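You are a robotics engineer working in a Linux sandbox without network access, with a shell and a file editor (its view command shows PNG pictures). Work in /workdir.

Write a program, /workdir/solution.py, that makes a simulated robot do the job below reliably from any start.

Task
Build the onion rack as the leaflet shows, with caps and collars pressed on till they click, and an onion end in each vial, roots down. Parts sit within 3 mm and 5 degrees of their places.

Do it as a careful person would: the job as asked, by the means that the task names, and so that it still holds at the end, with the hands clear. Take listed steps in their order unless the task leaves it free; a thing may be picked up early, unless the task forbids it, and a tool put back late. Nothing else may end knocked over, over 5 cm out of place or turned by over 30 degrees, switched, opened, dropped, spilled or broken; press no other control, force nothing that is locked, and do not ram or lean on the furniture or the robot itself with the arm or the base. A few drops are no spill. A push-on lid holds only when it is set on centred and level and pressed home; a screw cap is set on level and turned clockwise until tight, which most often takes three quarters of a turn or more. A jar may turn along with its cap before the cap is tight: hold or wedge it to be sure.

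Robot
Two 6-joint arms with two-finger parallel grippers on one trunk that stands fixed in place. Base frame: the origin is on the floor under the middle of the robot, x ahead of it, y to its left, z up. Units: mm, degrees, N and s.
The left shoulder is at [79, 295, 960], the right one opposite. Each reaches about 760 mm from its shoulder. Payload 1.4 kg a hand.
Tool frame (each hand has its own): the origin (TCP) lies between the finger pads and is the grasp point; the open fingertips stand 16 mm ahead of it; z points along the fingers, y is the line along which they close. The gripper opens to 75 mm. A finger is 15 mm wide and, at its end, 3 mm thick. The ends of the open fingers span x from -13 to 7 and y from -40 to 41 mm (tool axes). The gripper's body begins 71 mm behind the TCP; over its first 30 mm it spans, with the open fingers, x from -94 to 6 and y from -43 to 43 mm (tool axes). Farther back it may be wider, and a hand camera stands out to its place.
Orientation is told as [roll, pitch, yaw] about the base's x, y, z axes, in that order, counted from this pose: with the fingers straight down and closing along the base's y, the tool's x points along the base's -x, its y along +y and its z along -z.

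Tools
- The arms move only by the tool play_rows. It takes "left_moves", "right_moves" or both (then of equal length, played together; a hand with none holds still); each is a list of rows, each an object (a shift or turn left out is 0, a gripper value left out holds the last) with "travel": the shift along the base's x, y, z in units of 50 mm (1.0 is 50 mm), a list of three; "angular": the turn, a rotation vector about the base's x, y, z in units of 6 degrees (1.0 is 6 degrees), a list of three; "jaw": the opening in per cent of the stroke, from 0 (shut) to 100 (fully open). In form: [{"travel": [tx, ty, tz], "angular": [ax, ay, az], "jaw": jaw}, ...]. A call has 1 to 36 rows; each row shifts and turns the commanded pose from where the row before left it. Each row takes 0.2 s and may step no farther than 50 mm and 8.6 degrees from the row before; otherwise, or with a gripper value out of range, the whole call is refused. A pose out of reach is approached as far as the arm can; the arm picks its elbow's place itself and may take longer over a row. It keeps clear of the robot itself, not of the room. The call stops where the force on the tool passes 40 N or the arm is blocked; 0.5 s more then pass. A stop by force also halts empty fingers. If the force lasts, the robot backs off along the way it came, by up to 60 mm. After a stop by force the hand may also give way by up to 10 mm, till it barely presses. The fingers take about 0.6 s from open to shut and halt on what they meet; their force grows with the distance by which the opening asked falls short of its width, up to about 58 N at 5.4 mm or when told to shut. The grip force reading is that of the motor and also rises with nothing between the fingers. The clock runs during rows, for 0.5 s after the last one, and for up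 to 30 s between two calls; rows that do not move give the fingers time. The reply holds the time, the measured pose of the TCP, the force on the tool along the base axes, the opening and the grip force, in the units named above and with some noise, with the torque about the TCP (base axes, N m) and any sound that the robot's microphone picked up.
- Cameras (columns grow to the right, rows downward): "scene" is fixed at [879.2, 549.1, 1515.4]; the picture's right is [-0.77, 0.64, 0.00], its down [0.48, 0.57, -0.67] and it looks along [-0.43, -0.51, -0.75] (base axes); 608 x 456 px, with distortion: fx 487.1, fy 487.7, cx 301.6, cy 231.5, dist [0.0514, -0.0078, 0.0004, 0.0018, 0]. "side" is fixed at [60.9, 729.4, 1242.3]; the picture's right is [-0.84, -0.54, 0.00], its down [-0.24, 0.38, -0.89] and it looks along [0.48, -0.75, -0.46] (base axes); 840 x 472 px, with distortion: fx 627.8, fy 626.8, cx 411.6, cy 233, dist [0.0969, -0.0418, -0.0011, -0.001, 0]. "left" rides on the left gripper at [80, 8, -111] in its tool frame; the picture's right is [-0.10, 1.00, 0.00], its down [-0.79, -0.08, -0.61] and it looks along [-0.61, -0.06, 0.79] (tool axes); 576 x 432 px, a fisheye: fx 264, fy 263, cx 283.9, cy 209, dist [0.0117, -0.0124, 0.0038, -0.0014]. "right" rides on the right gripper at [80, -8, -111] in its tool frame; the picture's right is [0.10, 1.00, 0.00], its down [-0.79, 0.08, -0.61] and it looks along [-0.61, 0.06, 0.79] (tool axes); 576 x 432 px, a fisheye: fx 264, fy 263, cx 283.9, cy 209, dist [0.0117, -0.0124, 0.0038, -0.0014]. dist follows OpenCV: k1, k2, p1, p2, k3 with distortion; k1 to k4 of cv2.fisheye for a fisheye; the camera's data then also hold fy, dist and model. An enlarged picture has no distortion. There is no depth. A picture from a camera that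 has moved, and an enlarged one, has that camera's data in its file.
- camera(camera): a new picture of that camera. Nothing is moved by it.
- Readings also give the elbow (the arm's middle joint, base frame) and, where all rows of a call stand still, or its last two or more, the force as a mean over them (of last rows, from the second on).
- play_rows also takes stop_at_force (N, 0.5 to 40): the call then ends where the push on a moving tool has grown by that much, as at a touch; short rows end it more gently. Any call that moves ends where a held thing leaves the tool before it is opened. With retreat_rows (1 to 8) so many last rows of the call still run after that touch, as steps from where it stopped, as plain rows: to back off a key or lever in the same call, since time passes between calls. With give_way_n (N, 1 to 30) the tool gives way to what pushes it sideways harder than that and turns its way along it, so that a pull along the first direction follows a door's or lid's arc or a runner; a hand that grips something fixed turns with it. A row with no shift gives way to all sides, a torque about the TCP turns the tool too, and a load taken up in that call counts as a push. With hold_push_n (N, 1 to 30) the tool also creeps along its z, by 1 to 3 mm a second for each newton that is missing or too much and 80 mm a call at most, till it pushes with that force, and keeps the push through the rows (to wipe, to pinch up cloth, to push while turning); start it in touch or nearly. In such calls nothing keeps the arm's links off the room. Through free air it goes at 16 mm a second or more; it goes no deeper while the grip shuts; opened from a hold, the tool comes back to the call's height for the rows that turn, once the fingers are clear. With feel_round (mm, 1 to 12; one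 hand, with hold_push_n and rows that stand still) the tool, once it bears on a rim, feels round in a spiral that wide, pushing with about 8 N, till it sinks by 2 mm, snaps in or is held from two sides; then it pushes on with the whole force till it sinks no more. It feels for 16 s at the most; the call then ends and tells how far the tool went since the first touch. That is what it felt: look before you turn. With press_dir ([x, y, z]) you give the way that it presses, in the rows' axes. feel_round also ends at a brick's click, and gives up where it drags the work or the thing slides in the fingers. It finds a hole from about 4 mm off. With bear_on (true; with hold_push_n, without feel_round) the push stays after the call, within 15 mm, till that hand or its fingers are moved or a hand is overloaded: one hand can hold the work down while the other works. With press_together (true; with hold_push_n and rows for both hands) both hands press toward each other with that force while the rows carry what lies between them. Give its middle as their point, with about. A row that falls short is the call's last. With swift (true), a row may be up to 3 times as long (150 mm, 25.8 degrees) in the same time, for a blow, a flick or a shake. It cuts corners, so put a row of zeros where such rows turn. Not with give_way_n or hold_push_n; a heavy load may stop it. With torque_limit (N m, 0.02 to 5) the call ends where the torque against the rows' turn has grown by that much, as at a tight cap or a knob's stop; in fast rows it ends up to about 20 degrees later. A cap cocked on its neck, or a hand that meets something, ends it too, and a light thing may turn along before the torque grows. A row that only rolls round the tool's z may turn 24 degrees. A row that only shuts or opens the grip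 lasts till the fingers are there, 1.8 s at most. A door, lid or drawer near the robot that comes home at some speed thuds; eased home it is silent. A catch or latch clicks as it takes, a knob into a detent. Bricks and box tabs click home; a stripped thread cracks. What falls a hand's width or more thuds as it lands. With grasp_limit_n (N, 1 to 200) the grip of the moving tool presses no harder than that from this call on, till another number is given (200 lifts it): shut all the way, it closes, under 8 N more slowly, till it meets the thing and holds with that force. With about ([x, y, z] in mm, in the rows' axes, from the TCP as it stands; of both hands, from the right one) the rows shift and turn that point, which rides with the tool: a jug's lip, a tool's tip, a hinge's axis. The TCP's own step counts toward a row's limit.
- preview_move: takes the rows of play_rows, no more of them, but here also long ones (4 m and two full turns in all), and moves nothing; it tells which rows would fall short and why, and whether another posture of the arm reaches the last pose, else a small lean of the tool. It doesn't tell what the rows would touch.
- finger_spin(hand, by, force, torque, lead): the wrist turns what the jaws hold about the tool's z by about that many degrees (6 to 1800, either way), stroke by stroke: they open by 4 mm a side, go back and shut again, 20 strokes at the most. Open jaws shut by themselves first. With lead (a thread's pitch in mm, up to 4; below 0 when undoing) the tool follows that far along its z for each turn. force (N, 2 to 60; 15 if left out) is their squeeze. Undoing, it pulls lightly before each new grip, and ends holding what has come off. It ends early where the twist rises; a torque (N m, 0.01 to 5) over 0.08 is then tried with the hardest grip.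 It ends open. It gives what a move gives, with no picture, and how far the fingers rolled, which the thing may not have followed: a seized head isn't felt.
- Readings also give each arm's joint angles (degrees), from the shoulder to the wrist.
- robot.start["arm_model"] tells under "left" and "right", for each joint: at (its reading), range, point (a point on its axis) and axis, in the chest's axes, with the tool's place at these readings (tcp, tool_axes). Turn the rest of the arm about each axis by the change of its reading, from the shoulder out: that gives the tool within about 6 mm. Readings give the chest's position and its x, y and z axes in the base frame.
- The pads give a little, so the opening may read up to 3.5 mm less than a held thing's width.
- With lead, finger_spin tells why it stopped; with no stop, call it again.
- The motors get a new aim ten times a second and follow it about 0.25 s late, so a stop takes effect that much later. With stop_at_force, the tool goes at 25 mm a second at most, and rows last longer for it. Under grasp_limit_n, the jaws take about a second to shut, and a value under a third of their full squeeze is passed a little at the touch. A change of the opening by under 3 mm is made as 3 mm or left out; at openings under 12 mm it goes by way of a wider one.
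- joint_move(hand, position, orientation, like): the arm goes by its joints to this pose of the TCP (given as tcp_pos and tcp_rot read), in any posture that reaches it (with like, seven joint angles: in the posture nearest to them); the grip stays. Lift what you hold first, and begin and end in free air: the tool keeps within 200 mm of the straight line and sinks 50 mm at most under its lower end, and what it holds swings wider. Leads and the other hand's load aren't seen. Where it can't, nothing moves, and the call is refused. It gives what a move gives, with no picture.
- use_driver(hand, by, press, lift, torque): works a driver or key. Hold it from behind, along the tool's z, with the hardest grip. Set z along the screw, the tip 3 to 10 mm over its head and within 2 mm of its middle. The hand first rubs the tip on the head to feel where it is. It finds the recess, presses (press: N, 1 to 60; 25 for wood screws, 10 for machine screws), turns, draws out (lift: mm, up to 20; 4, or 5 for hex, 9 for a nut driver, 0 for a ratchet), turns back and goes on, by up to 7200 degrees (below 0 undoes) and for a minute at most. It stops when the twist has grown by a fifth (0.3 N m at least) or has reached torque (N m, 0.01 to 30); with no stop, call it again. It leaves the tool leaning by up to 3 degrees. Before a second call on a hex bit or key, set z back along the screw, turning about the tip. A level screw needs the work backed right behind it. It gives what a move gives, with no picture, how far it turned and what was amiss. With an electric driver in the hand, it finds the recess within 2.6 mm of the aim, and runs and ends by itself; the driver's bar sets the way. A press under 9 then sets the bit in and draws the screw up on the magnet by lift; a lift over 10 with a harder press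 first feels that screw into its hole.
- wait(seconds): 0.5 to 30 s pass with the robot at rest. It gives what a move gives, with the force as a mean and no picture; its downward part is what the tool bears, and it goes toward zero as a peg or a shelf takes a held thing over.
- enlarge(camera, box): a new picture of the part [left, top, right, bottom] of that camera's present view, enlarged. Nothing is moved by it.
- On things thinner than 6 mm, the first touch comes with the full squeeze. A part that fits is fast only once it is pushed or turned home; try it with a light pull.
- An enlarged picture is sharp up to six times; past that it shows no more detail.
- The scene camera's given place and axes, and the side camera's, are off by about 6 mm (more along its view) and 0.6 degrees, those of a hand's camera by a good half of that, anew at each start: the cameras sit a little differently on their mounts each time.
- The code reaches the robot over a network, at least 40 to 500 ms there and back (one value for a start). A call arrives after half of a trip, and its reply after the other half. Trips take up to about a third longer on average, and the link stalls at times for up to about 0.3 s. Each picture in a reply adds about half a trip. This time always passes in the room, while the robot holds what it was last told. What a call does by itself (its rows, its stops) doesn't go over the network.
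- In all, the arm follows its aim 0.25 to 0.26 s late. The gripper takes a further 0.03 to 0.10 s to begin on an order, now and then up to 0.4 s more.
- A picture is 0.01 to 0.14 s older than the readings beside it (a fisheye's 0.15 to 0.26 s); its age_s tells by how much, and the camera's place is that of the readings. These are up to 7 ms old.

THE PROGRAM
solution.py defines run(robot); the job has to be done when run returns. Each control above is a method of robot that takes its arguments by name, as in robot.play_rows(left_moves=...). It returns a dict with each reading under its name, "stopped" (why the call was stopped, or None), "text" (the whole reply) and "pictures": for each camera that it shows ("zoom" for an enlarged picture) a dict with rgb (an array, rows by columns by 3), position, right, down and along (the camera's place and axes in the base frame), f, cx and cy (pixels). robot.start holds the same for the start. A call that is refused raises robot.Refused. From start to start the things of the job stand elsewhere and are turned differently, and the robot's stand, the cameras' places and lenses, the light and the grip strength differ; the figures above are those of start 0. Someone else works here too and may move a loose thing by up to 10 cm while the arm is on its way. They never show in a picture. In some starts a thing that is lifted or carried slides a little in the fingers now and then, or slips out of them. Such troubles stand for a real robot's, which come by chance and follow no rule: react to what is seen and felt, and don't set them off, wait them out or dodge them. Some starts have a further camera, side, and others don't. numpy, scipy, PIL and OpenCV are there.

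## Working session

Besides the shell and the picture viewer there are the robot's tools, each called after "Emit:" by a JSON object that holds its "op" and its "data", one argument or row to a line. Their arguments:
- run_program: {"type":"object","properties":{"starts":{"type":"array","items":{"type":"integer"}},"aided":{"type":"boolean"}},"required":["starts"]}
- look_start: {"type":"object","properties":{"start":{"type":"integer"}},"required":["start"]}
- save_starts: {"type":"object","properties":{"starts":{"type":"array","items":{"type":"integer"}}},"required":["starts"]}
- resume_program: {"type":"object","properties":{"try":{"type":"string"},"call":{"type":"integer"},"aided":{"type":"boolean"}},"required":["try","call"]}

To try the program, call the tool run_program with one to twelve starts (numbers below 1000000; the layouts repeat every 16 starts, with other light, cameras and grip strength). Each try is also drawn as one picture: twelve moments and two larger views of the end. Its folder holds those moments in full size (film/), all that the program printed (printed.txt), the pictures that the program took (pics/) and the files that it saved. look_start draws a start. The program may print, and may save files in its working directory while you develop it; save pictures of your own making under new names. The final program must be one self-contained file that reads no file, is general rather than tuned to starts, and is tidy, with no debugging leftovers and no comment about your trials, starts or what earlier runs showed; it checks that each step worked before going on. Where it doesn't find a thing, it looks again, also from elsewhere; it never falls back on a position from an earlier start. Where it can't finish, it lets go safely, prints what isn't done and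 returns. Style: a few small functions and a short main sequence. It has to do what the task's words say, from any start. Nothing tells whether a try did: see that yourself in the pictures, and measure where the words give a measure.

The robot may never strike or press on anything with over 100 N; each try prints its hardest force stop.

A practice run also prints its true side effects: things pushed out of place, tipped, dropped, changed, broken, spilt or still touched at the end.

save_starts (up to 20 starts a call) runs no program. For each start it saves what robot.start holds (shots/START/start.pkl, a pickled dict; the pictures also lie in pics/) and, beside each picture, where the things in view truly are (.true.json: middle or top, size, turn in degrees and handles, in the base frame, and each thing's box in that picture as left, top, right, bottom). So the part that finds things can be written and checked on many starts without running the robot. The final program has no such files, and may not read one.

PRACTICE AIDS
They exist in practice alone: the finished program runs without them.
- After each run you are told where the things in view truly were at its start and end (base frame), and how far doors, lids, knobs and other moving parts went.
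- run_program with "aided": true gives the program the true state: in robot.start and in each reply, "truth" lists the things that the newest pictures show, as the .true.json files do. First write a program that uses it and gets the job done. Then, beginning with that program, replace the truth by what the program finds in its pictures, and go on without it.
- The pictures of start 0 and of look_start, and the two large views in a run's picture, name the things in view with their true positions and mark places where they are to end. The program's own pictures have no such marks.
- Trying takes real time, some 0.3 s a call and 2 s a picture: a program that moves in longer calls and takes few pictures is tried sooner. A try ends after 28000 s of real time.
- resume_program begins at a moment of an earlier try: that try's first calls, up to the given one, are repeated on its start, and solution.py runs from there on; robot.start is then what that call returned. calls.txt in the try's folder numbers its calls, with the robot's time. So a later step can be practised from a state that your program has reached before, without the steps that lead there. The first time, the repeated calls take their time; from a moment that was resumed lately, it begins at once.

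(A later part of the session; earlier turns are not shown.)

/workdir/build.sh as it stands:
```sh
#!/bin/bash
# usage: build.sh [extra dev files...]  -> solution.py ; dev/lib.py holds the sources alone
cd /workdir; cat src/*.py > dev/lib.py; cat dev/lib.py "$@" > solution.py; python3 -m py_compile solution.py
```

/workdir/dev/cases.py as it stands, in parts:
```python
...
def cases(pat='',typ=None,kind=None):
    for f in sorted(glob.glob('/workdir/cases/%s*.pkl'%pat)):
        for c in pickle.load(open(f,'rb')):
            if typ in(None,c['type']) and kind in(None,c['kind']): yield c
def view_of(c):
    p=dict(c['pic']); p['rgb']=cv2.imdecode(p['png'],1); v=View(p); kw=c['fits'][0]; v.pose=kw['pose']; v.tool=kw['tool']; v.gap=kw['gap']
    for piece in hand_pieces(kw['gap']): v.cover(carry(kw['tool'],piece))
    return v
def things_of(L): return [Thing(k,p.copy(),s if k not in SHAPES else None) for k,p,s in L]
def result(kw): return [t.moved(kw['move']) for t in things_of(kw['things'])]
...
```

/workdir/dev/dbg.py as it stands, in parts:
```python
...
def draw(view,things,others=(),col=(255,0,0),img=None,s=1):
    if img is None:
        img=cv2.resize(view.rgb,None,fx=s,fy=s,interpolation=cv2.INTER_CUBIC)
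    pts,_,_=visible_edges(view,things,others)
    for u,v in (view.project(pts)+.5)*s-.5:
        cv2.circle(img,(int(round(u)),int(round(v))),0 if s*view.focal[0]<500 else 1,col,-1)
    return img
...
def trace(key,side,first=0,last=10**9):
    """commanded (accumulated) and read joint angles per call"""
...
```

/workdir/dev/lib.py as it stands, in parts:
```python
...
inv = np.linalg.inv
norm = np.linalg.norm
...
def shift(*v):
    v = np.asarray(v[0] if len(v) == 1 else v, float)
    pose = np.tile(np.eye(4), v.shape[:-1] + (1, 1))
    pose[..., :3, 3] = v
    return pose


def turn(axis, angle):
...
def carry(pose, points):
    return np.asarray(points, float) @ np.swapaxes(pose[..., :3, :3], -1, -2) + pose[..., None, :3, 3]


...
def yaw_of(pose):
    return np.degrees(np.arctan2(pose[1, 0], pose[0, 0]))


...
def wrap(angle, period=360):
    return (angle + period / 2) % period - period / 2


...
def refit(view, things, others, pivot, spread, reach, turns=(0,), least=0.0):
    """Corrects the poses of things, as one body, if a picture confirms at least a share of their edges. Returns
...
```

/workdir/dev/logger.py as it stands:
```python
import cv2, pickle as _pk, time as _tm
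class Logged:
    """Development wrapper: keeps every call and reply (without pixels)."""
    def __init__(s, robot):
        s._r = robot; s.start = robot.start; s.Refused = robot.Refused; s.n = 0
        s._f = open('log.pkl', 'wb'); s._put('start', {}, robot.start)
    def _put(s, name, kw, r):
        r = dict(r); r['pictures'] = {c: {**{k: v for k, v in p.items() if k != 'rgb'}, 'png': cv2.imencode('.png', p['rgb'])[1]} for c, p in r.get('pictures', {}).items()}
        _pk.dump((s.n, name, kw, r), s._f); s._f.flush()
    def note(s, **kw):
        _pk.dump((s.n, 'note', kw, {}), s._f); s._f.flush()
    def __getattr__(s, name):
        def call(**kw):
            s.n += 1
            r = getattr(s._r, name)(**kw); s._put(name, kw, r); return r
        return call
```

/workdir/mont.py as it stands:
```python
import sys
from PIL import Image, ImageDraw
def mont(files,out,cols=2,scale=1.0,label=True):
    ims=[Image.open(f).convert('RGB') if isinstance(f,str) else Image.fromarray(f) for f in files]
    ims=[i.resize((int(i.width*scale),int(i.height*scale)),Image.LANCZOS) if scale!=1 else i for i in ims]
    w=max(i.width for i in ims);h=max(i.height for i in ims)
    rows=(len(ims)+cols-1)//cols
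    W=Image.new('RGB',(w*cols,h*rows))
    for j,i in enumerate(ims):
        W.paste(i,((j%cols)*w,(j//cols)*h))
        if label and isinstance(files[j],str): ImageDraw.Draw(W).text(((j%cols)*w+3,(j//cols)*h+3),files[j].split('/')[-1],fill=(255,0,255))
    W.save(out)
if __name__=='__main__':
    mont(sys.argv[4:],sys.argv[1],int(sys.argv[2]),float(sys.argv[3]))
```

```bash
cd /workdir/dev && export OMP_NUM_THREADS=1 OPENBLAS_NUM_THREADS=1 && cat summ.py says.py fits.py cases.py mkcases.py bench_sight.py dbg.py load.py
```

```text
"""summ.py RUN [-all]: one line per move; only the moves that needed a retry unless -all"""
import sys,re,glob,pickle,os
def says(d):
    out=[]
    with open(d+'/log.pkl','rb') as f:
        while True:
            try: n,name,kw,r=pickle.load(f)
            except Exception: break
            if name=='note' and kw.get('what')=='say': out.append((n,kw['text']))
            elif name=='play_rows' and (r['stopped'] or 'short by' in r['text']): out.append((n,'STOP '+str(r['stopped'] or 'short')[:60]))
    return out
def cached(d):
    c=d+'/says.pkl'
    if not os.path.exists(c): pickle.dump(says(d),open(c,'wb'))
    return pickle.load(open(c,'rb'))
def true(t):
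    m=re.search(r'true \(array\(\[(.*?)\]\), (\d+)',t)
    return '(%s;%s)'%(','.join('%.0f'%float(x) for x in m.group(1).split(',')),m.group(2)) if m else '()'
if __name__=='__main__':
  for d in sorted(glob.glob('/workdir/runs/%s*'%sys.argv[1])):
    print('==',d[-7:]); lines=[]
    for n,t in cached(d):
        w=t.split()
        if w[0]=='PLAN': lines.append('%d %s %s%s p%s'%(n,w[1],w[2][0],'' if w[3]=='final' else '*',re.search(r'pitch (\S+)',t).group(1)))
        elif not lines: continue
        elif w[0]=='picked:': lines[-1]+=' pk%s g%s'%(re.search(r'share 0?(\S+)',t).group(1),re.search(r'gap (\d+)',t).group(1))
        elif w[0]=='sight': last=' s%s/%s%s'%(w[2].lstrip('0'),re.search(r'rack 0?(\S+)',t).group(1),true(t)); lines[-1]=re.sub(r' s\S+$','',lines[-1])+last
        elif w[0] in('enter','sink','press'):
            if w[1]=='False': lines[-1]+=' %s!%s'%(w[0][0].upper(),w[3])
            else: lines[-1]+=' '+w[0][0].upper()
        elif w[0]=='CHECK': lines[-1]+=' ok%s'%w[2].lstrip('0')
        elif w[0]=='set': lines[-1]+=' down'+true(t)
        elif w[0] in('TROUBLE','STOP'): lines[-1]+=' !%d:%s'%(n,'_'.join(w[1:])[:34])
    for l in lines:
        if '!' in l or '-all' in sys.argv: print(l[:260])
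import sys; sys.path.insert(0,'/workdir/dev')
from load import load
lo,hi=(int(sys.argv[2]),int(sys.argv[3])) if len(sys.argv)>3 else (0,10**9)
for n,name,kw,r in load(sys.argv[1],pixels=False):
    if not lo<=n<=hi: continue
    if name=='note' and kw.get('what')=='say': print(n,kw['text'])
    if name=='note' and kw.get('what')=='align' and '-a' in sys.argv: print('   ',kw['pic'],'align',[t[0] for t in kw['things']][:2],'%.2f'%kw['share'])
    if name!='note' and (r.get('stopped') or 'short by' in r.get('text','')): print(n,name,'STOP',r.get('stopped'),[l for l in r['text'].split('\n') if 'short' in l])
"""fits.py run calls(comma list or a-b) [cols scale] [-b]: draws the fits (blue before, red after) in the pictures of those calls"""
from dbg import *
import pickle
from load import rundir
def records(key):
    with open(rundir(key)+'/log.pkl','rb') as f:
        while True:
            try: yield pickle.load(f)
            except EOFError: return
def show(key,want):
    pics={}; ims={}; notes={}
    for n,name,kw,r in records(key):
        if name in('camera','enlarge') and n in want:
            pics[n]=p=list(r['pictures'].values())[0]; p['rgb']=cv2.imdecode(p['png'],1); ims[n]=p['rgb'].copy(); cv2.putText(ims[n],key[-2:]+':'+str(n),(4,20),0,.7,(255,0,255),2)
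        if name=='note' and kw.get('what')=='align' and kw['pic'] in pics:
            N=notes.setdefault(kw['pic'],{}); k=kw['things'][0][0]
            if k not in N or kw['share']-.12>N[k]['share']: N[k]=kw
    for n,N in notes.items():
        for line,(k,kw) in enumerate(N.items()):
            v=View(pics[n]); v.pose=kw['pose']
            for piece in hand_pieces(kw['gap']): v.cover(carry(kw['tool'],piece))
            oth=[Thing(*t) for t in kw['others']]
            try:
                if '-b' in sys.argv: draw(v,[Thing(*t) for t in kw['things']],oth,(0,80,255),ims[n])
                draw(v,[Thing(k_,kw['move']@p,s) for k_,p,s in kw['things']],oth,(255,0,0) if line==0 else (255,255,0),ims[n])
            except Exception as e: print(e)
            cv2.putText(ims[n],'%s %.2f'%(k,kw['share']),(4,42+22*line),0,.7,(255,0,255),2)
    return list(ims.values())
if __name__=='__main__':
    ims=[]; a=[]
    for x in sys.argv[1:]:
        if ':' in x:
            key,calls=x.split(':'); want=set()
            for c in calls.split(','):
                lo,_,hi=c.partition('-'); want|=set(range(int(lo),int(hi or lo)+1))
            ims+=show(key,want)
        elif x[0]!='-': a.append(x)
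    mont(ims,'/tmp/m1.png',int(a[0]) if a else 4,float(a[1]) if len(a)>1 else .8)
from dbg import *
import glob,pickle
def cases(pat='',typ=None,kind=None):
    for f in sorted(glob.glob('/workdir/cases/%s*.pkl'%pat)):
        for c in pickle.load(open(f,'rb')):
            if typ in(None,c['type']) and kind in(None,c['kind']): yield c
def view_of(c):
    p=dict(c['pic']); p['rgb']=cv2.imdecode(p['png'],1); v=View(p); kw=c['fits'][0]; v.pose=kw['pose']; v.tool=kw['tool']; v.gap=kw['gap']
    for piece in hand_pieces(kw['gap']): v.cover(carry(kw['tool'],piece))
    return v
def things_of(L): return [Thing(k,p.copy(),s if k not in SHAPES else None) for k,p,s in L]
def result(kw): return [t.moved(kw['move']) for t in things_of(kw['things'])]
def unroll(v,part,rs,zs):
    """the picture on the plane through the part's axis that faces the eye"""
    e=carry(inv(part.pose),[v.eye])[0]; side=np.array([-e[1],e[0],0])/np.hypot(*e[:2])
    P=rs[None,:,None]*side+zs[:,None,None]*Z
    return sample(v.rgb,v.project(carry(part.pose,P.reshape(-1,3)).reshape(P.shape)))
"""mkcases.py RUN...: writes the refit calls of runs, picture by picture, to cases/"""
from fits import *
import glob,os
os.makedirs('/workdir/cases',exist_ok=True)
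for pat in sys.argv[1:]:
  for d in sorted(glob.glob('/workdir/runs/%s*'%pat)):
    key=os.path.basename(d); pics={}; C={}; phase=None; truth=[]; B=None
    for n,name,kw,r in records(key):
        if name=='play_rows': side='left' if 'left_moves' in kw else 'right'
        if r.get('truth'):
            truth=r['truth']; B=([t for t in truth if t['name']=='slate base'] or [B])[0]
        if name in('camera','enlarge'): pics={n:(list(r['pictures'].values())[0],r.get('truth',[]),B,kw['camera'])}
        if name=='note' and kw.get('what')=='align' and kw['pic'] in pics:
            p,T,b,side=pics[kw['pic']]
            c=C.setdefault(kw['pic'],dict(key=key,n=kw['pic'],pic=p,truth=T,base=b,side=side,fits=[])); c['fits'].append(kw)
    for c in C.values():
        F=c['fits']; k0=F[0]['things'][0][0]; inhand=abs(F[0]['pivot'][2,2])<.5
        c['type']='sight' if inhand and F[-1]['things'][0][0]=='base' else 'down' if inhand else 'check' if k0=='base' else 'pick'
        c['kind']=F[-1]['things'][0][0] if c['type']=='check' else k0
    pickle.dump(list(C.values()),open('/workdir/cases/%s.pkl'%key,'wb')); print(key,len(C))
"""bench_sight.py [kinds] [NAME=value...]: errors of the load's place relative to the rack, old and new"""
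from cases import *
import lib,time
from multiprocessing import Pool
KN={'post':'square post','rail':'vial rail','vial':'growing vial','onion':'green onion end','cap':'post cap','collar':'vial collar'}
def error(c,load,base):
    b=c['base']; B=shift(*b['centre'][:2],740)@turn('z',b['yaw'])
    if B[:3,0]@base[:3,0]<0: B=B@turn('z',180)
    T=[t for t in c['truth'] if t['name']==KN[load.kind]]
    if not T: return None
    E=[carry(base@inv(B),[t['centre']])[0]-load.middle for t in T]; k=np.argmin(norm(E,axis=1)); e=E[k]
    if norm(e)>22: return None
    t=c['fits'][0]['tool']; y=t[:3,1]*[1,1,0]; y/=norm(y); f=np.cross(y,Z)
    return np.array([e@f,e@y,e[2],T[k]['tilt']-tilt_of(load.pose)])
def one(c):
    cv2.setNumThreads(1)
    F=c['fits']; v=view_of(c); t0=time.time()
    old=max(F[:-1],key=lambda k:k['share']-.12*(k is not F[0])); eo=error(c,result(old)[0],result(F[-1])[0].pose)
    if eo is None: return None
    class A: pass
    a=A(); a.mount=inv(v.tool)@v.pose; a.load=things_of(F[0]['things'])[0].moved(inv(v.tool)); rack=things_of(F[-1]['things'])
    if '-t' in sys.argv:
        held=a.load.moved(v.tool); e=error(c,held,result(F[-1])[0].pose)
        if e is None: return None
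        y=v.tool[:3,1]*[1,1,0]; y/=norm(y); f=np.cross(y,Z); r=np.random.default_rng(c['n']).normal(size=2)*2
        a.load=held.moved(inv(v.tool)@shift((e[0]+r[0])*f+(e[2]+r[1])*Z))
    s1=lib.look_at_load(a,v,rack); held=a.load.moved(v.tool)
    s2=lib.refit(v,rack,[held],F[-1]['pivot'],F[-1]['spread'],F[-1]['reach'])
    return c['key'][-2:],c['n'],c['kind'],eo,error(c,held,rack[0].pose),s1,s2,time.time()-t0,draw(v,rack,[held],(255,255,0),draw(v,[held],rack))
if __name__=='__main__':
    kinds=[a for a in sys.argv[1:] if a in KN] or list(KN); pat=([a for a in sys.argv[1:] if a[0]=='0'] or [''])[0]
    for a in sys.argv[1:]:
        if '=' in a: setattr(lib,a.split('=')[0],float(a.split('=')[1]))
    for kind in kinds:
        with Pool(2) as P: R=[r for r in P.imap(one,cases(pat,'sight',kind)) if r and r[4] is not None]
        eo,en=np.array([r[3] for r in R]),np.array([r[4] for r in R])
        print(kind,len(R),'old mean',eo.mean(0),'sd',eo.std(0),'| new mean',en.mean(0),'sd',en.std(0),'shares',np.percentile([r[5:7] for r in R],[5,50],axis=0).T.ravel(),'%.1fs'%np.mean([r[7] for r in R]))
        print('   worst',*['%s:%d%s%.2f/%.2f'%(r[0],r[1],r[4].round().astype(int).tolist(),r[5],r[6]) for r in sorted(R,key=lambda r:-norm(r[4]))[:5]],flush=True)
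        mont([r[8] for r in sorted(R,key=lambda r:-norm(r[4]))[:8]],'/tmp/m1.png',4,.9)
"""Offline helpers."""
import sys; sys.path[:0]=['/workdir','/workdir/dev']
from lib import *
from load import load
from mont import mont
np.set_printoptions(precision=2,suppress=True,linewidth=170)
def draw(view,things,others=(),col=(255,0,0),img=None,s=1):
    if img is None:
        img=cv2.resize(view.rgb,None,fx=s,fy=s,interpolation=cv2.INTER_CUBIC)
    pts,_,_=visible_edges(view,things,others)
    for u,v in (view.project(pts)+.5)*s-.5:
        cv2.circle(img,(int(round(u)),int(round(v))),0 if s*view.focal[0]<500 else 1,col,-1)
    return img
class Fake:
    def __init__(s,start): s.start=start
def tpose(t,h):
    return shift(np.array(t['centre'])-[0,0,h/2])@turn('z',t.get('turn',0))
def survey_of(key):
    """views with calibrated poses, base, arms, truth moved into the program's world"""
    L=load(key); st=L[0][3]; arms={s:Arm(Fake(st),s) for s in('left','right')}; views=[]; truth=[]
    pics={'left':[],'right':[]}
    for n,name,kw,r in L:
        for t in r.get('truth',[]):
            if not any(t['name']==s['name'] and t['centre']==s['centre'] for s in truth): truth.append(t)
        if name=="play_rows":
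            a=arms["left" if "left_moves" in kw else "right"]; a.reply=r; m=a.joints(a.reading); a.q=np.clip(a.q,m-PLAY,m+PLAY)
        if name=="camera": r["pictures"][kw["camera"]]["state"]=(arms[kw["camera"]].reply,arms[kw["camera"]].q)
        if name=='camera': pics[kw['camera']].append(r['pictures'][kw['camera']])
        if name=='note' and kw.get('what')=='cal':
            a=arms[kw['side']]; a.zero,a.flex,a.mount,a.foot=kw['zero'],kw['flex'],kw['mount'],kw['foot']; base=kw['base']
            for p in pics[kw['side']]:
                a.reply,a.q=p["state"]; v=a.view(p); v.side=a.side; views.append(v)
    b=[t for t in truth if t['name']=='slate base'][0]
    B=shift(*b['centre'][:2],740)@turn('z',b['yaw'])
    if B[:3,0]@base[:3,0]<0: B=B@turn('z',180)
    W=base@inv(B)
    kinds={'slate base':'base','square post':'post','vial rail':'rail','growing vial':'vial','green onion end':'onion','post cap':'cap','vial collar':'collar'}
    things=[]
    for t in truth:
        k=kinds[t['name']]; h=SHAPES[k][-1][4]
        P=W@shift(t['centre'])@turn('z',t['yaw'])
        if k=='onion': P=P@turn('x',-90)
        things.append(Thing(k,P@shift(0,0,-h/2)))
    return views,base,arms,things
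def trace(key,side,first=0,last=10**9):
    """commanded (accumulated) and read joint angles per call"""
    L=load(key,pixels=False); a=Arm(Fake({**L[0][3],'pictures':load_start_pics(key)}),side); aim=a.reading; out=[]
    for n,name,kw,r in L[1:]:
        if name=='play_rows' and side+'_moves' in kw:
            path=[]
            for row in kw[side+'_moves']:
                aim=displaced(aim,np.r_[np.array(row.get('travel',[0,0,0]))*50,np.array(row.get('angular',[0,0,0]))*6]); path.append(a.joints(aim))
            a.reply=r
            if first<=n<=last: out.append((n,np.array(path),a.joints(a.reading),r,kw))
            if r['stopped']: aim=a.reading
        elif name=='note' and first<=n<=last: out.append((n,None,None,None,kw))
    return out
def load_start_pics(key):
    import pickle,load as _l
    r=pickle.load(open(_l.rundir(key)+'/log.pkl','rb'))[3]
    return {c:{**p,'rgb':cv2.imdecode(p['png'],1)} for c,p in r['pictures'].items()}
import cv2, pickle, glob, os, numpy as np
from PIL import Image
def rundir(k):
    return sorted(glob.glob(f'/workdir/runs/{k}*'))[0] if isinstance(k,str) else sorted(glob.glob(f'/workdir/runs/{k:03d}_*'))[0]
def load(k, pixels=True):
    d=rundir(k); out=[]; cnt={}
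    with open(d+'/log.pkl','rb') as f:
        while True:
            try: n,name,kw,r=pickle.load(f)
            except EOFError: break
            if pixels:
                for c,p in r.get('pictures',{}).items():
                    if 'png' in p: p['rgb']=cv2.imdecode(p['png'],1)
                    else:
                        k=cnt.get(c,0); cnt[c]=k+1
                        p['rgb']=np.array(Image.open(sorted(glob.glob(f'{d}/pics/*_{c}.png'))[k]).convert('RGB'))
            out.append((n,name,kw,r))
    return out
```

```bash
cd /workdir/dev && export OMP_NUM_THREADS=1 OPENBLAS_NUM_THREADS=1 && python3 summ.py 017 | cut -c1-210
```

```text
== start32
101 cap l p18>18 pk.83 g22 !111:the_rack_is_not_where_it_was_seen s.84/.35(-1,-1,1;2) down(-2,-4,0;0)
156 cap l p18>18 pk.87 g22 !167:the_rack_is_not_where_it_was_seen s.84/.34(-2,-1,2;0) down(-3,-5,0;0)
212 cap l p18>18 pk.88 g22 !223:the_rack_is_not_where_it_was_seen s.84/.35(-1,-1,2;0) down(-6,-4,0;0)
268 cap l p18>18 pk.85 g22 !279:the_rack_is_not_where_it_was_seen s.82/.34(-1,-1,2;0) down(-5,-4,0;0)
324 cap l p18>18 pk.83 g22 !335:the_rack_is_not_where_it_was_seen s.83/.34(-1,-1,1;0) down(-5,-6,0;0)
380 cap l p18>18 pk.87 g22 !391:the_rack_is_not_where_it_was_seen s.87/.35(-2,-2,2;0) down(-5,-3,0;0)
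436 cap l p18>18 pk.84 g22 !447:the_rack_is_not_where_it_was_seen s.85/.35(-2,-1,2;0) down(-4,-5,0;0)
492 cap l p18>18 pk.86 g22 !503:the_rack_is_not_where_it_was_seen s.87/.32(-2,-1,1;0) !503:a_cap_could_not_be_put_in down(-5,-4,0;0)
== start33
63 post l p51>51 pk.53 g25 s.64/.80(-10,1,-2;7) E!14.7 s.70/.70(-6,1,-1;7) E!14.1 s.85/.85(-3,1,-1;8) E!11.5 s.82/.75(-3,1,-2;11) E S ok.83
156 cap r p27>27 !159:a_cap_is_not_where_it_was_seen
197 cap r p27>27 !201:a_cap_is_not_where_it_was_seen
239 cap r p27>27 !243:a_cap_is_not_where_it_was_seen
281 cap r p27>27 !285:a_cap_is_not_where_it_was_seen
323 cap r p27>27 !327:a_cap_is_not_where_it_was_seen
449 vial r p39>39 pk.82 g30 s.93/.71(-3,-6,1;8) E!67.6 s.79/.72(-4,-6,1;8) E!67.7 s.82/.73(-4,-6,1;8) E!67.1 s.76/.73(-4,-6,0;8) E!67.7 s.78/.75(-4,-6,1;8) E!67.7 !502:a_vial_does_not_go_into_its_place down(-4,
568 collar l p21>21 pk.78 g32 s.77/.67() E!7.0 s.75/.67() E P ok.79
== start34
210 vial r p42>42 pk.66 g30 s.62/.71(-5,-3,6;10) !223:the_vial_cannot_be_put_in_as_it_no s.72/.62(-6,-4,0;8) down(0,-7,1;0)
332 collar l p30>30 pk.79 g32 s.85/.57(-1,2,2;0) E!4.5 s.86/.63(-0,2,1;9) E P ok.74
387 onion r p0>90 pk.62 g10 s.82/.43(-1,-0,-2;1) !399:the_rack_is_not_where_it_was_seen s.87/.40(-0,-1,-2;1) down(7,3,0;91)
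482 onion l p-6>84 pk.82 g10 !493:the_rack_is_not_where_it_was_seen s.88/.28(-8,7,-4;1) down(22,5,-0;91)
== start35
62 post l p36>36 pk.89 g25 s.82/.99(-1,0,-0;8) E!13.3 s.79/1.00(-1,1,-0;9) E S ok.80
113 cap l p21>21 !118:a_cap_is_not_where_it_was_seen
242 vial r p30>30 pk.86 g29 s.60/.60(-7,-3,3;9) E!65.8 s.54/.62(-7,-3,2;10) E!66.2 s.55/.65(-5,-2,1;9) E S ok.97
281 vial r p45>45 pk.86 g29 !291:the_vial_cannot_be_put_in_as_it_no s.66/.55(-4,-0,-2;9) down(-1,-2,-1;0)
357 collar r p15>15 pk.81 g32 s.73/.67(-0,0,-0;1) E!5.8 s.67/.70(1,0,-0;9) E P ok.84
410 collar l p27>27 pk.80 g32 s.78/.62(-3,-56,-20;0) E!5.2 s.83/.63(-7,-52,-22;0) E P ok.72
520 onion l p-6>84 !529:stopped_in_row_4_(left_hand):_the_ !529:a_onion_slipped_out_of_the_fingers
566 onion l p-6>84 pk.89 g9 !577:the_rack_is_not_where_it_was_seen s.88/.33(-2,3,1;1) down(4,-1,0;91)
622 onion l p-6>84 pk.91 g9 !633:the_rack_is_not_where_it_was_seen s.87/.37(-3,3,1;1) down(2,-2,-0;91)
678 onion l p-6>84 !681:a_onion_is_not_where_it_was_seen
718 onion l p-6>84 pk.91 g9 s.89/.41(-5,7,6;1) !731:the_rack_is_not_where_it_was_seen s.90/.39(-5,8,7;3) down(-12,-0,3;91)
776 onion l p-6>84 !786:the_fingers_did_not_close_on_the_o
823 onion l p-6>84 !831:stopped_in_row_4_(left_hand):_the_ !833:the_fingers_did_not_close_on_the_o !833:a_onion_could_not_be_put_in
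== start36
40 post l p12>12 pk.82 g25 s.65/.95(-1,-2,-2;8) E!14.0 s.67/.96(-1,-2,-2;10) E S ok.83
90 rail r p15>15 !100:the_fingers_did_not_close_on_the_r
138 rail r p15>15 !147:the_fingers_did_not_close_on_the_r
185 rail r p15>15 !194:the_fingers_did_not_close_on_the_r
298 vial l p15>15 pk.93 g30 s.77/.74(-4,5,3;7) E!66.4 s.76/.72(-5,5,3;7) E!65.5 s.79/.73(-4,5,3;7) E S ok.68
357 vial r p27>27 pk.87 g31 s.80/.63(-6,-3,2;8) E!66.2 s.87/.64(-6,-4,2;8) E S ok.99
387 vial r p33>33 pk.73 g28 s.66/.65(-13,-8,3;9) E!64.3 s.79/.65(-8,-6,2;8) E!68.0 s.66/.64(-11,-8,3;7) E!64.2 s.67/.64(-11,-8,3;7) E!64.6 s.72/.63(-9,-8,3;8) E!65.0 !440:a_vial_does_not_go_into_its_place down(
551 collar l p30>30 pk.71 g32 s.81/.55(-0,1,0;1) E!18.0 s.89/.66(-2,0,-0;9) E P ok.71
584 collar r p3>3 pk.79 g32 s.63/.82(-1,1,-1;1) E!7.4 s.60/.67(-2,1,-1;9) E P ok.77
== start37
65 post l p27>27 pk.87 g25 s.74/.98(2,-1,-3;6) E!21.1 s.72/.97(3,-1,-3;6) E S!6.6 s.57/.96(3,-0,-3;7) E!21.8 s.75/.98(2,-1,-3;7) E!10.6 s.75/.97(4,-0,-4;7) E!11.6 !122:a_post_does_not_go_into_its_place down(-2,
188 rail r p45>45 !198:the_fingers_did_not_close_on_the_r
323 vial l p36>36 pk.90 g30 s.73/.56(-1,3,0;8) E S!12.2 s.70/.68(-3,5,1;11) E S ok.95
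356 vial l p42>42 pk.46 g30 !366:the_vial_cannot_be_put_in_as_it_no s.61/.61(-2,2,2;8) down(-6,5,3;0)
540 onion r* p21>21 !549:the_fingers_did_not_close_on_the_o
603 onion r p-3>87 pk.88 g10 !612:stopped_in_row_8_(right_hand):_the !612:a_onion_slipped_out_of_the_fingers
670 onion r* p24>24 !672:a_onion_is_not_where_it_was_seen
706 onion r* p24>24 !708:a_onion_is_not_where_it_was_seen
== start38
40 post r p15>15 pk.86 g25 !50:the_rack_is_not_where_it_was_seen s.75/.20(12,-87,-1;8) down(15,-90,0;0)
116 post l p15>15 !126:the_fingers_did_not_close_on_the_p
228 cap l p30>30 !232:a_cap_is_not_where_it_was_seen
269 cap l p30>30 !272:a_cap_is_not_where_it_was_seen
332 vial l p3>3 pk.68 g30 s.76/.76(-5,2,4;8) E!65.9 s.76/.74(-4,2,6;6) E S ok.94
401 vial r p39>39 pk.71 g31 s.49/.58(-2,-4,3;8) E!64.7 !421:the_vial_cannot_be_put_in_as_it_no s.73/.63(-4,-6,0;5) down(-0,-5,4;0)
510 collar r p18>18 pk.75 g32 s.64/.59() E!5.9 s.57/.66() E!6.6 s.58/.56() E P ok.74
550 collar r p15>15 pk.76 g32 s.58/.62(1,2,-2;2) E!9.1 s.59/.53(1,1,-1;9) E!7.1 s.58/.58(0,1,-0;2) E P ok.75
590 collar r p18>18 pk.75 g32 s.63/.70(12,-53,-13;0) E!7.3 s.61/.61(-11,53,-20;1) E P ok.75
621 onion r p-3>87 pk.71 g10 !631:the_rack_is_not_where_it_was_seen s.92/.33(1,5,-3;2) down(2,5,-0;91)
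677 onion r p-3>87 !686:the_fingers_did_not_close_on_the_o
720 onion r p-3>87 pk.68 g10 !730:the_rack_is_not_where_it_was_seen s.90/.26(-1,4,-5;2) down(-3,7,0;91)
777 onion r p-3>87 pk.70 g10 !787:the_rack_is_not_where_it_was_seen s.92/.25(1,4,-4;2) down(-1,5,-0;91)
833 onion r p-3>87 pk.70 g10 !843:the_rack_is_not_where_it_was_seen s.92/.23(1,5,-4;2) down(-0,5,0;91)
929 onion r p-9>81 pk.69 g10 !939:the_rack_is_not_where_it_was_seen s.91/.30(1,8,-2;2) down(12,6,-0;91)
985 onion r p-6>84 !986:stopped_in_row_25_(right_hand):_th !986:the_right_arm_was_stopped_on_its_w !1002:short !1002:the_left_arm_was_stopped_on_its_wa !1017:short !1017:the_left_arm_was_stopped_on_its_wa !1032
== start39
125 cap l p36>36 !127:a_cap_is_not_where_it_was_seen !162:no_hand_can_take_a_cap_to_its_plac !198:no_hand_can_take_a_cap_to_its_plac !234:no_hand_can_take_a_cap_to_its_plac !270:no_hand_can_take_a_cap_to_its_pl
```

```bash
cd /workdir/dev && export OMP_NUM_THREADS=1 OPENBLAS_NUM_THREADS=1 && cat > bench_pick.py <<'EOF'
"""bench_pick.py [kinds] [run]: the close-up fits of loose parts, old and new, against the truth"""
from cases import *
import lib,time
from multiprocessing import Pool
KN={'post':'square post','rail':'vial rail','vial':'growing vial','onion':'green onion end','cap':'post cap','collar':'vial collar'}
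def error(c,part):
    base=[t for t in things_of(c['fits'][0]['others']) if t.kind=='base'][0].pose
    b=c['base']; B=shift(*b['centre'][:2],740)@turn('z',b['yaw'])
    if B[:3,0]@base[:3,0]<0: B=B@turn('z',180)
    T=[t for t in c['truth'] if t['name']==KN[part.kind]]
    if not T: return None
    W=base@inv(B)
    E=[carry(W,[t['centre']])[0]-part.middle for t in T]; k=np.argmin(norm(E,axis=1)); e=E[k]
    if norm(e)>22: return None
    t=c['fits'][0]['tool']; y=t[:3,1]*[1,1,0]; y/=norm(y); f=np.cross(y,Z)
    dy=wrap(T[k]['yaw']+yaw_of(W)-yaw_of(part.pose),90) if part.kind in('post','rail') else 0
    return np.array([e@f,e@y,e[2],dy])
def one(c):
    cv2.setNumThreads(1)
    F=c['fits'][0]; v=view_of(c); t0=time.time()
    eo=error(c,result(F)[0]); part=things_of(F['things'])[0]; others=things_of(F['others'])
    s=lib.refit(v,[part],others,F['pivot'],F['spread'],F['reach'],range(-45,45,9) if part.kind=='post' else (0,))
    im=draw(v,[part],others); cv2.putText(im,'%s:%d %.2f'%(c['key'][-2:],c['n'],s),(4,20),0,.7,(255,0,255),2)
    return c['key'][-2:],c['n'],c['kind'],eo,error(c,part),F['share'],s,time.time()-t0,im
if __name__=='__main__':
    kinds=[a for a in sys.argv[1:] if a in KN] or list(KN); pat=([a for a in sys.argv[1:] if a[0]=='0'] or [''])[0]
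    for kind in kinds:
        with Pool(2) as P: A=list(P.imap(one,cases(pat,'pick',kind)))
        R=[r for r in A if r[3] is not None and r[4] is not None]
        eo,en=np.array([r[3] for r in R]),np.array([r[4] for r in R])
        print(kind,len(A),len(R),'old mean',eo.mean(0),'sd',eo.std(0),'| new mean',en.mean(0),'sd',en.std(0),'shares',np.percentile([r[6] for r in R],[0,5,50]),'%.1fs'%np.mean([r[7] for r in R]))
        print('   worst',*['%s:%d%s%.2f'%(r[0],r[1],r[4].round().astype(int).tolist(),r[6]) for r in sorted(R,key=lambda r:-norm(r[4]))[:5]],flush=True)
        print('   lowest',*['%s:%d/%.2f%s'%(r[0],r[1],r[6],'' if r[4] is not None else 'x') for r in sorted(A,key=lambda r:r[6])[:12]],flush=True)
        mont([r[8] for r in sorted(R,key=lambda r:-norm(r[4]))[:4]+sorted(A,key=lambda r:r[6])[:4]],'/tmp/pick_%s.png'%kind,4,.8)
EOF
cd .. && ./build.sh dev/logger.py dev/hooks.py && cd dev && time python3 bench_pick.py
```

```text
post 38 36 old mean [-0.46 -1.31 -0.34  0.75] sd [ 2.62  2.88  1.91 10.43] | new mean [-0.15 -1.07 -0.35  0.04] sd [1.89 2.53 1.94 0.46] shares [0.76 0.76 0.81] 0.4s
   worst 38:100[0, -5, -4, 0]0.80 38:98[0, -6, -3, 0]0.76 38:168[-4, 5, 0, 0]0.84 34:67[-2, -5, 1, 0]0.83 37:172[-4, 4, 1, 0]0.83
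   lowest 32:65/0.76 38:98/0.76 32:63/0.77 34:65/0.77 36:43/0.77 33:66/0.79 39:65/0.79 38:44/0.79x 36:45/0.79 37:49/0.80 38:42/0.80x 38:100/0.80
rail 24 24 old mean [-0.16 -0.37 -1.73  0.36] sd [3.75 4.85 2.37 0.81] | new mean [-0.01 -0.2  -2.01  0.29] sd [4.44 4.65 2.77 0.59] shares [0.38 0.75 0.89] 0.1s
   worst 37:191[10, -8, -9, -1]0.81 37:193[2, -11, -7, 0]0.38 39:87[-6, 9, -6, 1]0.81 39:85[-6, 9, -5, 1]0.87 37:238[9, -4, -6, -1]0.85
   lowest 37:193/0.38 32:85/0.74 37:191/0.81 39:87/0.81 32:83/0.81 38:189/0.84 37:238/0.85 38:187/0.85 39:85/0.87 37:240/0.88 35:97/0.88 36:95/0.89
vial 60 60 old mean [-3.07 -2.83  0.65  0.  ] sd [4.43 2.29 2.44 0.  ] | new mean [-2.1  -2.83 -0.68  0.  ] sd [4.05 2.28 2.52 0.  ] shares [0.57 0.61 0.84] 0.1s
   worst 36:391[-14, -6, 0, 0]0.61 38:404[-7, -9, -5, 0]0.57 36:360[-9, -6, -2, 0]0.72 36:362[-8, -6, -4, 0]0.76 37:436[-9, -3, 5, 0]0.76
   lowest 38:404/0.57 34:215/0.58 38:406/0.60 36:391/0.61 35:283/0.64 36:389/0.66 37:360/0.69 35:245/0.70 35:247/0.71 36:360/0.72 33:451/0.73 34:213/0.73
onion 91 90 old mean [ 1.84  3.4  -4.44  0.  ] sd [5.07 4.63 3.46 0.  ] | new mean [-0.3   3.58 -0.76  0.  ] sd [4.9  4.65 2.17 0.  ] shares [0.28 0.4  0.82] 0.0s
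   worst 34:467[-17, 6, 0, 0]0.82 37:672[0, 16, 1, 0]0.28 34:469[-14, 6, -2, 0]0.85 37:746[3, 13, 7, 0]0.53 36:658[-13, 5, 3, 0]0.63
   lowest 35:681/0.08x 37:672/0.28 37:744/0.36 34:543/0.37 37:782/0.39 34:541/0.39 37:708/0.40 37:746/0.53 34:447/0.60 36:658/0.63 36:678/0.65 37:780/0.67
cap 57 56 old mean [-2.93 -0.7   1.88  0.  ] sd [3.   3.91 2.51 0.  ] | new mean [-2.91 -0.69  1.93  0.  ] sd [3.21 3.89 2.41 0.  ] shares [0.   0.   0.83] 0.0s
   worst 33:369[-11, 7, -1, 0]0.89 33:367[-8, 4, -1, 0]0.93 33:243[-9, 4, 0, 0]0.00 33:241[-8, 4, 0, 0]0.89 33:283[-9, 3, 0, 0]0.88
   lowest 33:159/0.00 33:201/0.00 33:243/0.00 33:285/0.00 33:327/0.00 35:118/0.00 38:232/0.00 38:272/0.00 39:127/0.13x 37:284/0.78 32:329/0.79 34:128/0.79
collar 48 24 old mean [-3.37  1.91 -1.08  0.  ] sd [2.78 2.56 1.9  0.  ] | new mean [-3.59  1.87 -0.92  0.  ] sd [2.59 2.54 1.93 0.  ] shares [0.69 0.7  0.76] 0.1s
   worst 36:556[-7, 6, -7, 0]0.75 36:554[-6, 2, -7, 0]0.75 37:521[-7, 2, -1, 0]0.69 34:335[-7, 1, -2, 0]0.74 34:337[-7, 2, -1, 0]0.76
   lowest 37:521/0.69 37:457/0.70 33:648/0.71 38:554/0.72 35:413/0.73x 38:515/0.73x 37:500/0.73x 38:592/0.74x 34:335/0.74 38:594/0.74x 36:556/0.75 36:554/0.75
real	0m26.370s
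user	0m40.444s
sys	0m3.785s
```

```bash
cd /workdir/dev && export OMP_NUM_THREADS=1 OPENBLAS_NUM_THREADS=1 && python3 says.py 017_start37 60 125 | cut -c1-200; python3 says.py 017_start35 518 532 | cut -c1-260;  python3 says.py 017_start37 600 615 | cut -c1-260; python3 says.py 017_start38 980 1020 | cut -c1-300
```

```text
60    enter True h 1.2 [-0.9  0.1  1.   0.7  0.5 -0. ] F [-0.9, -0.1, 4.1] gap 25.0 clicks 0 true (array([-0.2, -0.7,  0. ]), 1)
61    sink True h 1.2 [-0.8  0.2  1.   0.7  0.4 -0. ] F [-1.1, -1.4, 3.1] gap 25.0 clicks 0 true (array([-0.2, -0.7,  0. ]), 1)
65   CHECK post 0.84 [-1.3 -0.1  1.9 -0.  -0.1  0. ] true (array([-0.2,  0.3, -0. ]), 0)
65 PLAN post left final [414 168 775] -> [581  72 754] cost 1.1 pitch 27>27 hold [ 0.   3.2 55.2] t=36 cpu 0
74   picked: moved [ 1.9 -4.6  0.9] share 0.87 gap 25.0 load [-0.5  0.  -0.8] true (array([-0.8,  2.3,  2.6]), 1)
76   sight load 0.66 [-0.5 -0.3 -2.   0.7 -2.4 -0.3] rack 0.99 [ 0.9 -0.2  0.1] tilt 11 true (array([ 2.1, -1. , -2.8]), 8)
78   sight load 0.74 [ 0.1  0.5 -0.7 -1.  -0.5 -1.3] rack 0.98 [0.7 0.3 0.1] tilt 9 true (array([ 2.5, -1.4, -2.7]), 6)
81    enter False h 21.1 [ 0.  -4.2 20.7 -1.3 -0.5 -0.4] F [-5.9, 2.4, 6.0] gap 25.0 clicks 0 true (array([ 7.1, -2.2, 15. ]), 2)
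85   sight load 0.71 [-0.1  0.  -0.  -0.1  0.   0.1] rack 0.99 [ 0.1 -0.1  0.6] tilt 8 true (array([ 2.8, -1.1, -2.7]), 6)
87   sight load 0.72 [ 0.1  0.  -0.1  0.   0.  -0. ] rack 0.97 [-0.3 -0.3  0.2] tilt 8 true (array([ 2.7, -0.9, -2.9]), 6)
90    enter True h 6.7 [-4.7 -1.4  6.4 -0.7  0.9  0.2] F [1.5, -1.5, 2.4] gap 25.0 clicks 0 true (array([2.2, 0.7, 1. ]), 3)
93    sink False h 6.6 [-5.5 -0.   6.3 -0.4  1.1  0.2] F [11.5, -5.4, 3.9] gap 25.0 clicks 0 true (array([1.2, 0.7, 0. ]), 2)
97   sight load 0.56 [-1.5  0.   1.4 -0.1 -1.5  0.2] rack 0.96 [-0.2  0.1  0.3] tilt 8 true (array([ 2.7, -0.2, -2.4]), 7)
99   sight load 0.57 [-0.  -0.  -0.3  0.  -0.3  0. ] rack 0.96 [-0.2 -0.4 -0.1] tilt 9 true (array([ 2.6, -0. , -2.8]), 7)
102    enter False h 21.8 [-2.5 -3.1 21.8 -0.2 -0.3 -0.5] F [-3.0, -0.9, 6.2] gap 25.0 clicks 0 true (array([ 6.1, -1.2, 14. ]), 2)
106   sight load 0.75 [-0.2 -0.  -0.1  0.1 -0.  -0.2] rack 0.97 [ 0.7  0.9 -0.4] tilt 7 true (array([ 2.4, -0.5, -3.1]), 6)
108   sight load 0.75 [-0.  -0.  -0.2  0.1 -0.3 -0.1] rack 0.98 [-0.3 -0.6 -0.3] tilt 9 true (array([ 2.4, -0.9, -2.9]), 7)
111    enter False h 10.6 [-8.  -2.3 10.3 -0.2  1.2  0.4] F [4.6, -3.6, 4.5] gap 25.0 clicks 0 true (array([2.2, 0.7, 1. ]), 4)
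115   sight load 0.73 [-0.1 -0.  -0.1  0.  -0.3 -0.1] rack 0.94 [0.2 0.4 0.5] tilt 8 true (array([ 3.3, -1. , -3.7]), 6)
117   sight load 0.75 [-0.   0.  -0.2 -0.1 -0.1  0.1] rack 0.97 [-0.2 -0.3 -0.1] tilt 9 true (array([ 3.6, -0.4, -3.9]), 7)
120    enter False h 11.6 [-8.6 -1.9 11.2 -0.5  1.3  0.5] F [4.7, -2.7, 3.9] gap 25.0 clicks 0 true (array([3.2, 0.7, 1. ]), 4)
122 TROUBLE a post does not go into its place
520   set down onion load 0.91 [ 0.3  1.8  5.2 -0.5 -1.2 -0.1] true (array([ 4.9, -7.3, -0.5]), 91)
520 PLAN onion left final [424  83 745] -> [ 498 -158  757] cost 8.8 pitch -6>84 hold [-12.9   0.   81.4] t=1119 cpu 1
529 play_rows STOP stopped in row 4 (left hand): the held thing left the tool; the commanded pose is now the measured one []
529 TROUBLE a onion slipped out of the fingers
603   set down onion load 0.95 [-0.7 -0.5  3.3 -0.2 -1.  -0.4] true (array([ 3.7,  5.3, -0.5]), 91)
603 PLAN onion right final [ 454 -428  745] -> [573  30 757] cost 8.4 pitch -3>87 hold [-11.5   0.   80.6] t=1125 cpu 1
611   picked: moved [-2.7 -0.5  8.5] share 0.88 gap 10.1 load [-1.7  0.  -1.1] true (array([ 7.1,  4.6, -7.4]), 91)
612 play_rows STOP stopped in row 8 (right hand): the held thing left the tool; the commanded pose is now the measured one []
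612 TROUBLE a onion slipped out of the fingers
985 STOCK 1s onion[357, -416] onion[367, -489]
985 PLAN onion right final [ 367 -489  744] -> [446  18 757] cost 9.9 pitch -6>84 hold [-12.9   0.   81.4] t=2200 cpu 1
986 play_rows STOP stopped in row 25 (right hand): the arm was blocked; the commanded pose is now the measured one []
986 TROUBLE the right arm was stopped on its way
1002 play_rows STOP None ['left hand out of reach, approached as far as the arm can: row 8 (row 8: the arm would meet the other arm; short by 7.0 mm and 3.0 degrees)']
1002 TROUBLE the left arm was stopped on its way
1017 play_rows STOP None ['left hand out of reach, approached as far as the arm can: row 8 (row 8: the arm would meet the other arm; short by 14.0 mm and 6.0 degrees)']
1017 TROUBLE the left arm was stopped on its way
```

```bash
cd /workdir/dev && cat track.py; ls ../runs/017_start37; tail -5 ../runs/017_start37/printed.txt; head -30 ../runs/017_start37/calls.txt | cut -c1-150
```

```text
"""track.py RUN lo hi word: the true place of the named thing nearest the working hand, call by call"""
import sys,numpy as np
from load import load
lo,hi,word=int(sys.argv[2]),int(sys.argv[3]),sys.argv[4]; side='left'
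for n,name,kw,r in load(sys.argv[1],False):
    if name=='play_rows': side='left' if 'left_moves' in kw else 'right'; tcp=r[side+'_tcp_pos']
    if not lo<=n<=hi: continue
    if name=='note' and kw.get('what')=='say': print('     ',kw['text'][:140])
    if name=='note': continue
    T=sorted([t for t in r.get('truth',[]) if word in t['name']],key=lambda t:np.linalg.norm(np.subtract(t['centre'],tcp)))
    t=T and (T[0]['centre'],T[0]['yaw'],T[0]['tilt'])
    if name=='play_rows': print(n,len(kw[side+'_moves']),tcp,r[side+'_tcp_rot'],'gap',r[side+'_finger_gap'],t,r.get('heard',''),r['stopped'] or '')
    else: print(n,name,t)
calls.txt
film
film.png
log.pkl
pics
printed.txt
says.pkl
solution.py
Trying again: the vial cannot be put in as it now sits in the hand.
Trying again: the fingers did not close on the onion.
Trying again: a onion slipped out of the fingers.
Trying again: a onion is not where it was seen.
Trying again: a onion is not where it was seen.
1 3.4 s play_rows
2 8.0 s play_rows
3 8.0 s enlarge
4 8.1 s camera
5 11.4 s play_rows
6 11.5 s enlarge
7 11.6 s camera
8 13.9 s play_rows
9 13.9 s enlarge
10 14.0 s camera
11 17.0 s play_rows
12 17.1 s enlarge
13 17.2 s camera
14 20.9 s play_rows
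15 21.0 s camera
16 23.4 s play_rows
17 23.5 s camera
18 26.0 s play_rows
19 26.1 s camera
20 29.2 s play_rows
21 29.2 s camera
22 31.9 s play_rows
23 32.0 s camera
24 36.5 s play_rows
25 40.1 s play_rows
26 40.1 s enlarge
27 40.2 s camera
28 43.6 s play_rows
29 43.6 s enlarge
30 43.7 s camera
```

```bash
cd /workdir/dev && export OMP_NUM_THREADS=1 OPENBLAS_NUM_THREADS=1 && python3 track.py 017_start37 105 116 post | cut -c1-200; cat > /tmp/t.py <<'EOF'
from dbg import *
for n,path,q,r,kw in trace('017_start37','left',107,114):
    if path is not None: print(n,'cmd',path[-1],'read',q,'F',r['left_ft_force'], r['left_joint angles'])
EOF
PYTHONPATH=. python3 /tmp/t.py
```

```text
105 8 [567.1, 82.8, 827.6] [-5.4, -23.7, -2.7] gap 25.0 ([565.0, 78.0, 819.0], -97.0, 6)  
106 enlarge ([565.0, 78.0, 819.0], -97.0, 6)
        sight load 0.75 [-0.2 -0.  -0.1  0.1 -0.  -0.2] rack 0.97 [ 0.7  0.9 -0.4] tilt 7 true (array([ 2.4, -0.5, -3.1]), 6)
107 4 [569.9, 78.3, 826.7] [-5.8, -24.8, -2.9] gap 25.0 ([569.0, 76.0, 819.0], -98.0, 7)  
108 enlarge ([569.0, 76.0, 819.0], -98.0, 7)
        sight load 0.75 [-0.  -0.  -0.2  0.1 -0.3 -0.1] rack 0.98 [-0.3 -0.6 -0.3] tilt 9 true (array([ 2.4, -0.9, -2.9]), 7)
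109 3 [572.0, 75.8, 827.5] [-6.1, -25.3, -3.0] gap 25.0 ([571.0, 74.0, 820.0], -98.0, 7)  
110 4 [572.1, 75.8, 816.1] [-5.8, -24.9, -3.4] gap 25.0 ([571.0, 74.0, 808.0], -98.0, 7)  
111 20 [564.6, 74.7, 810.6] [0.4, -18.2, -5.2] gap 25.0 ([569.0, 77.0, 795.0], -97.0, 4)  
         enter False h 10.6 [-8.  -2.3 10.3 -0.2  1.2  0.4] F [4.6, -3.6, 4.5] gap 25.0 clicks 0 true (array([2.2, 0.7, 1. ]), 4)
112 3 [563.2, 71.7, 812.5] [0.4, -17.9, -5.3] gap 25.0 ([569.0, 76.0, 795.0], -96.0, 4)  
113 5 [562.0, 69.0, 833.2] [0.1, -18.2, -5.5] gap 25.0 ([571.0, 75.0, 814.0], -96.0, 4)  
114 9 [573.5, 81.9, 831.0] [-5.3, -24.2, -3.0] gap 25.0 ([572.0, 77.0, 822.0], -98.0, 6)  
115 enlarge ([572.0, 77.0, 822.0], -98.0, 6)
        sight load 0.73 [-0.1 -0.  -0.1  0.  -0.3 -0.1] rack 0.94 [0.2 0.4 0.5] tilt 8 true (array([ 3.3, -1. , -3.7]), 6)
116 3 [572.1, 77.7, 829.8] [-5.9, -24.4, -2.8] gap 25.0 ([572.0, 76.0, 821.0], -97.0, 7)  Traceback (most recent call last):
  File "/tmp/t.py", line 1, in <module>
    from dbg import *
  File "/workdir/dev/dbg.py", line 3, in <module>
    from lib import *
  File "/workdir/dev/lib.py", line 10, in <module>
    import cv2
ModuleNotFoundError: No module named 'cv2'
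```

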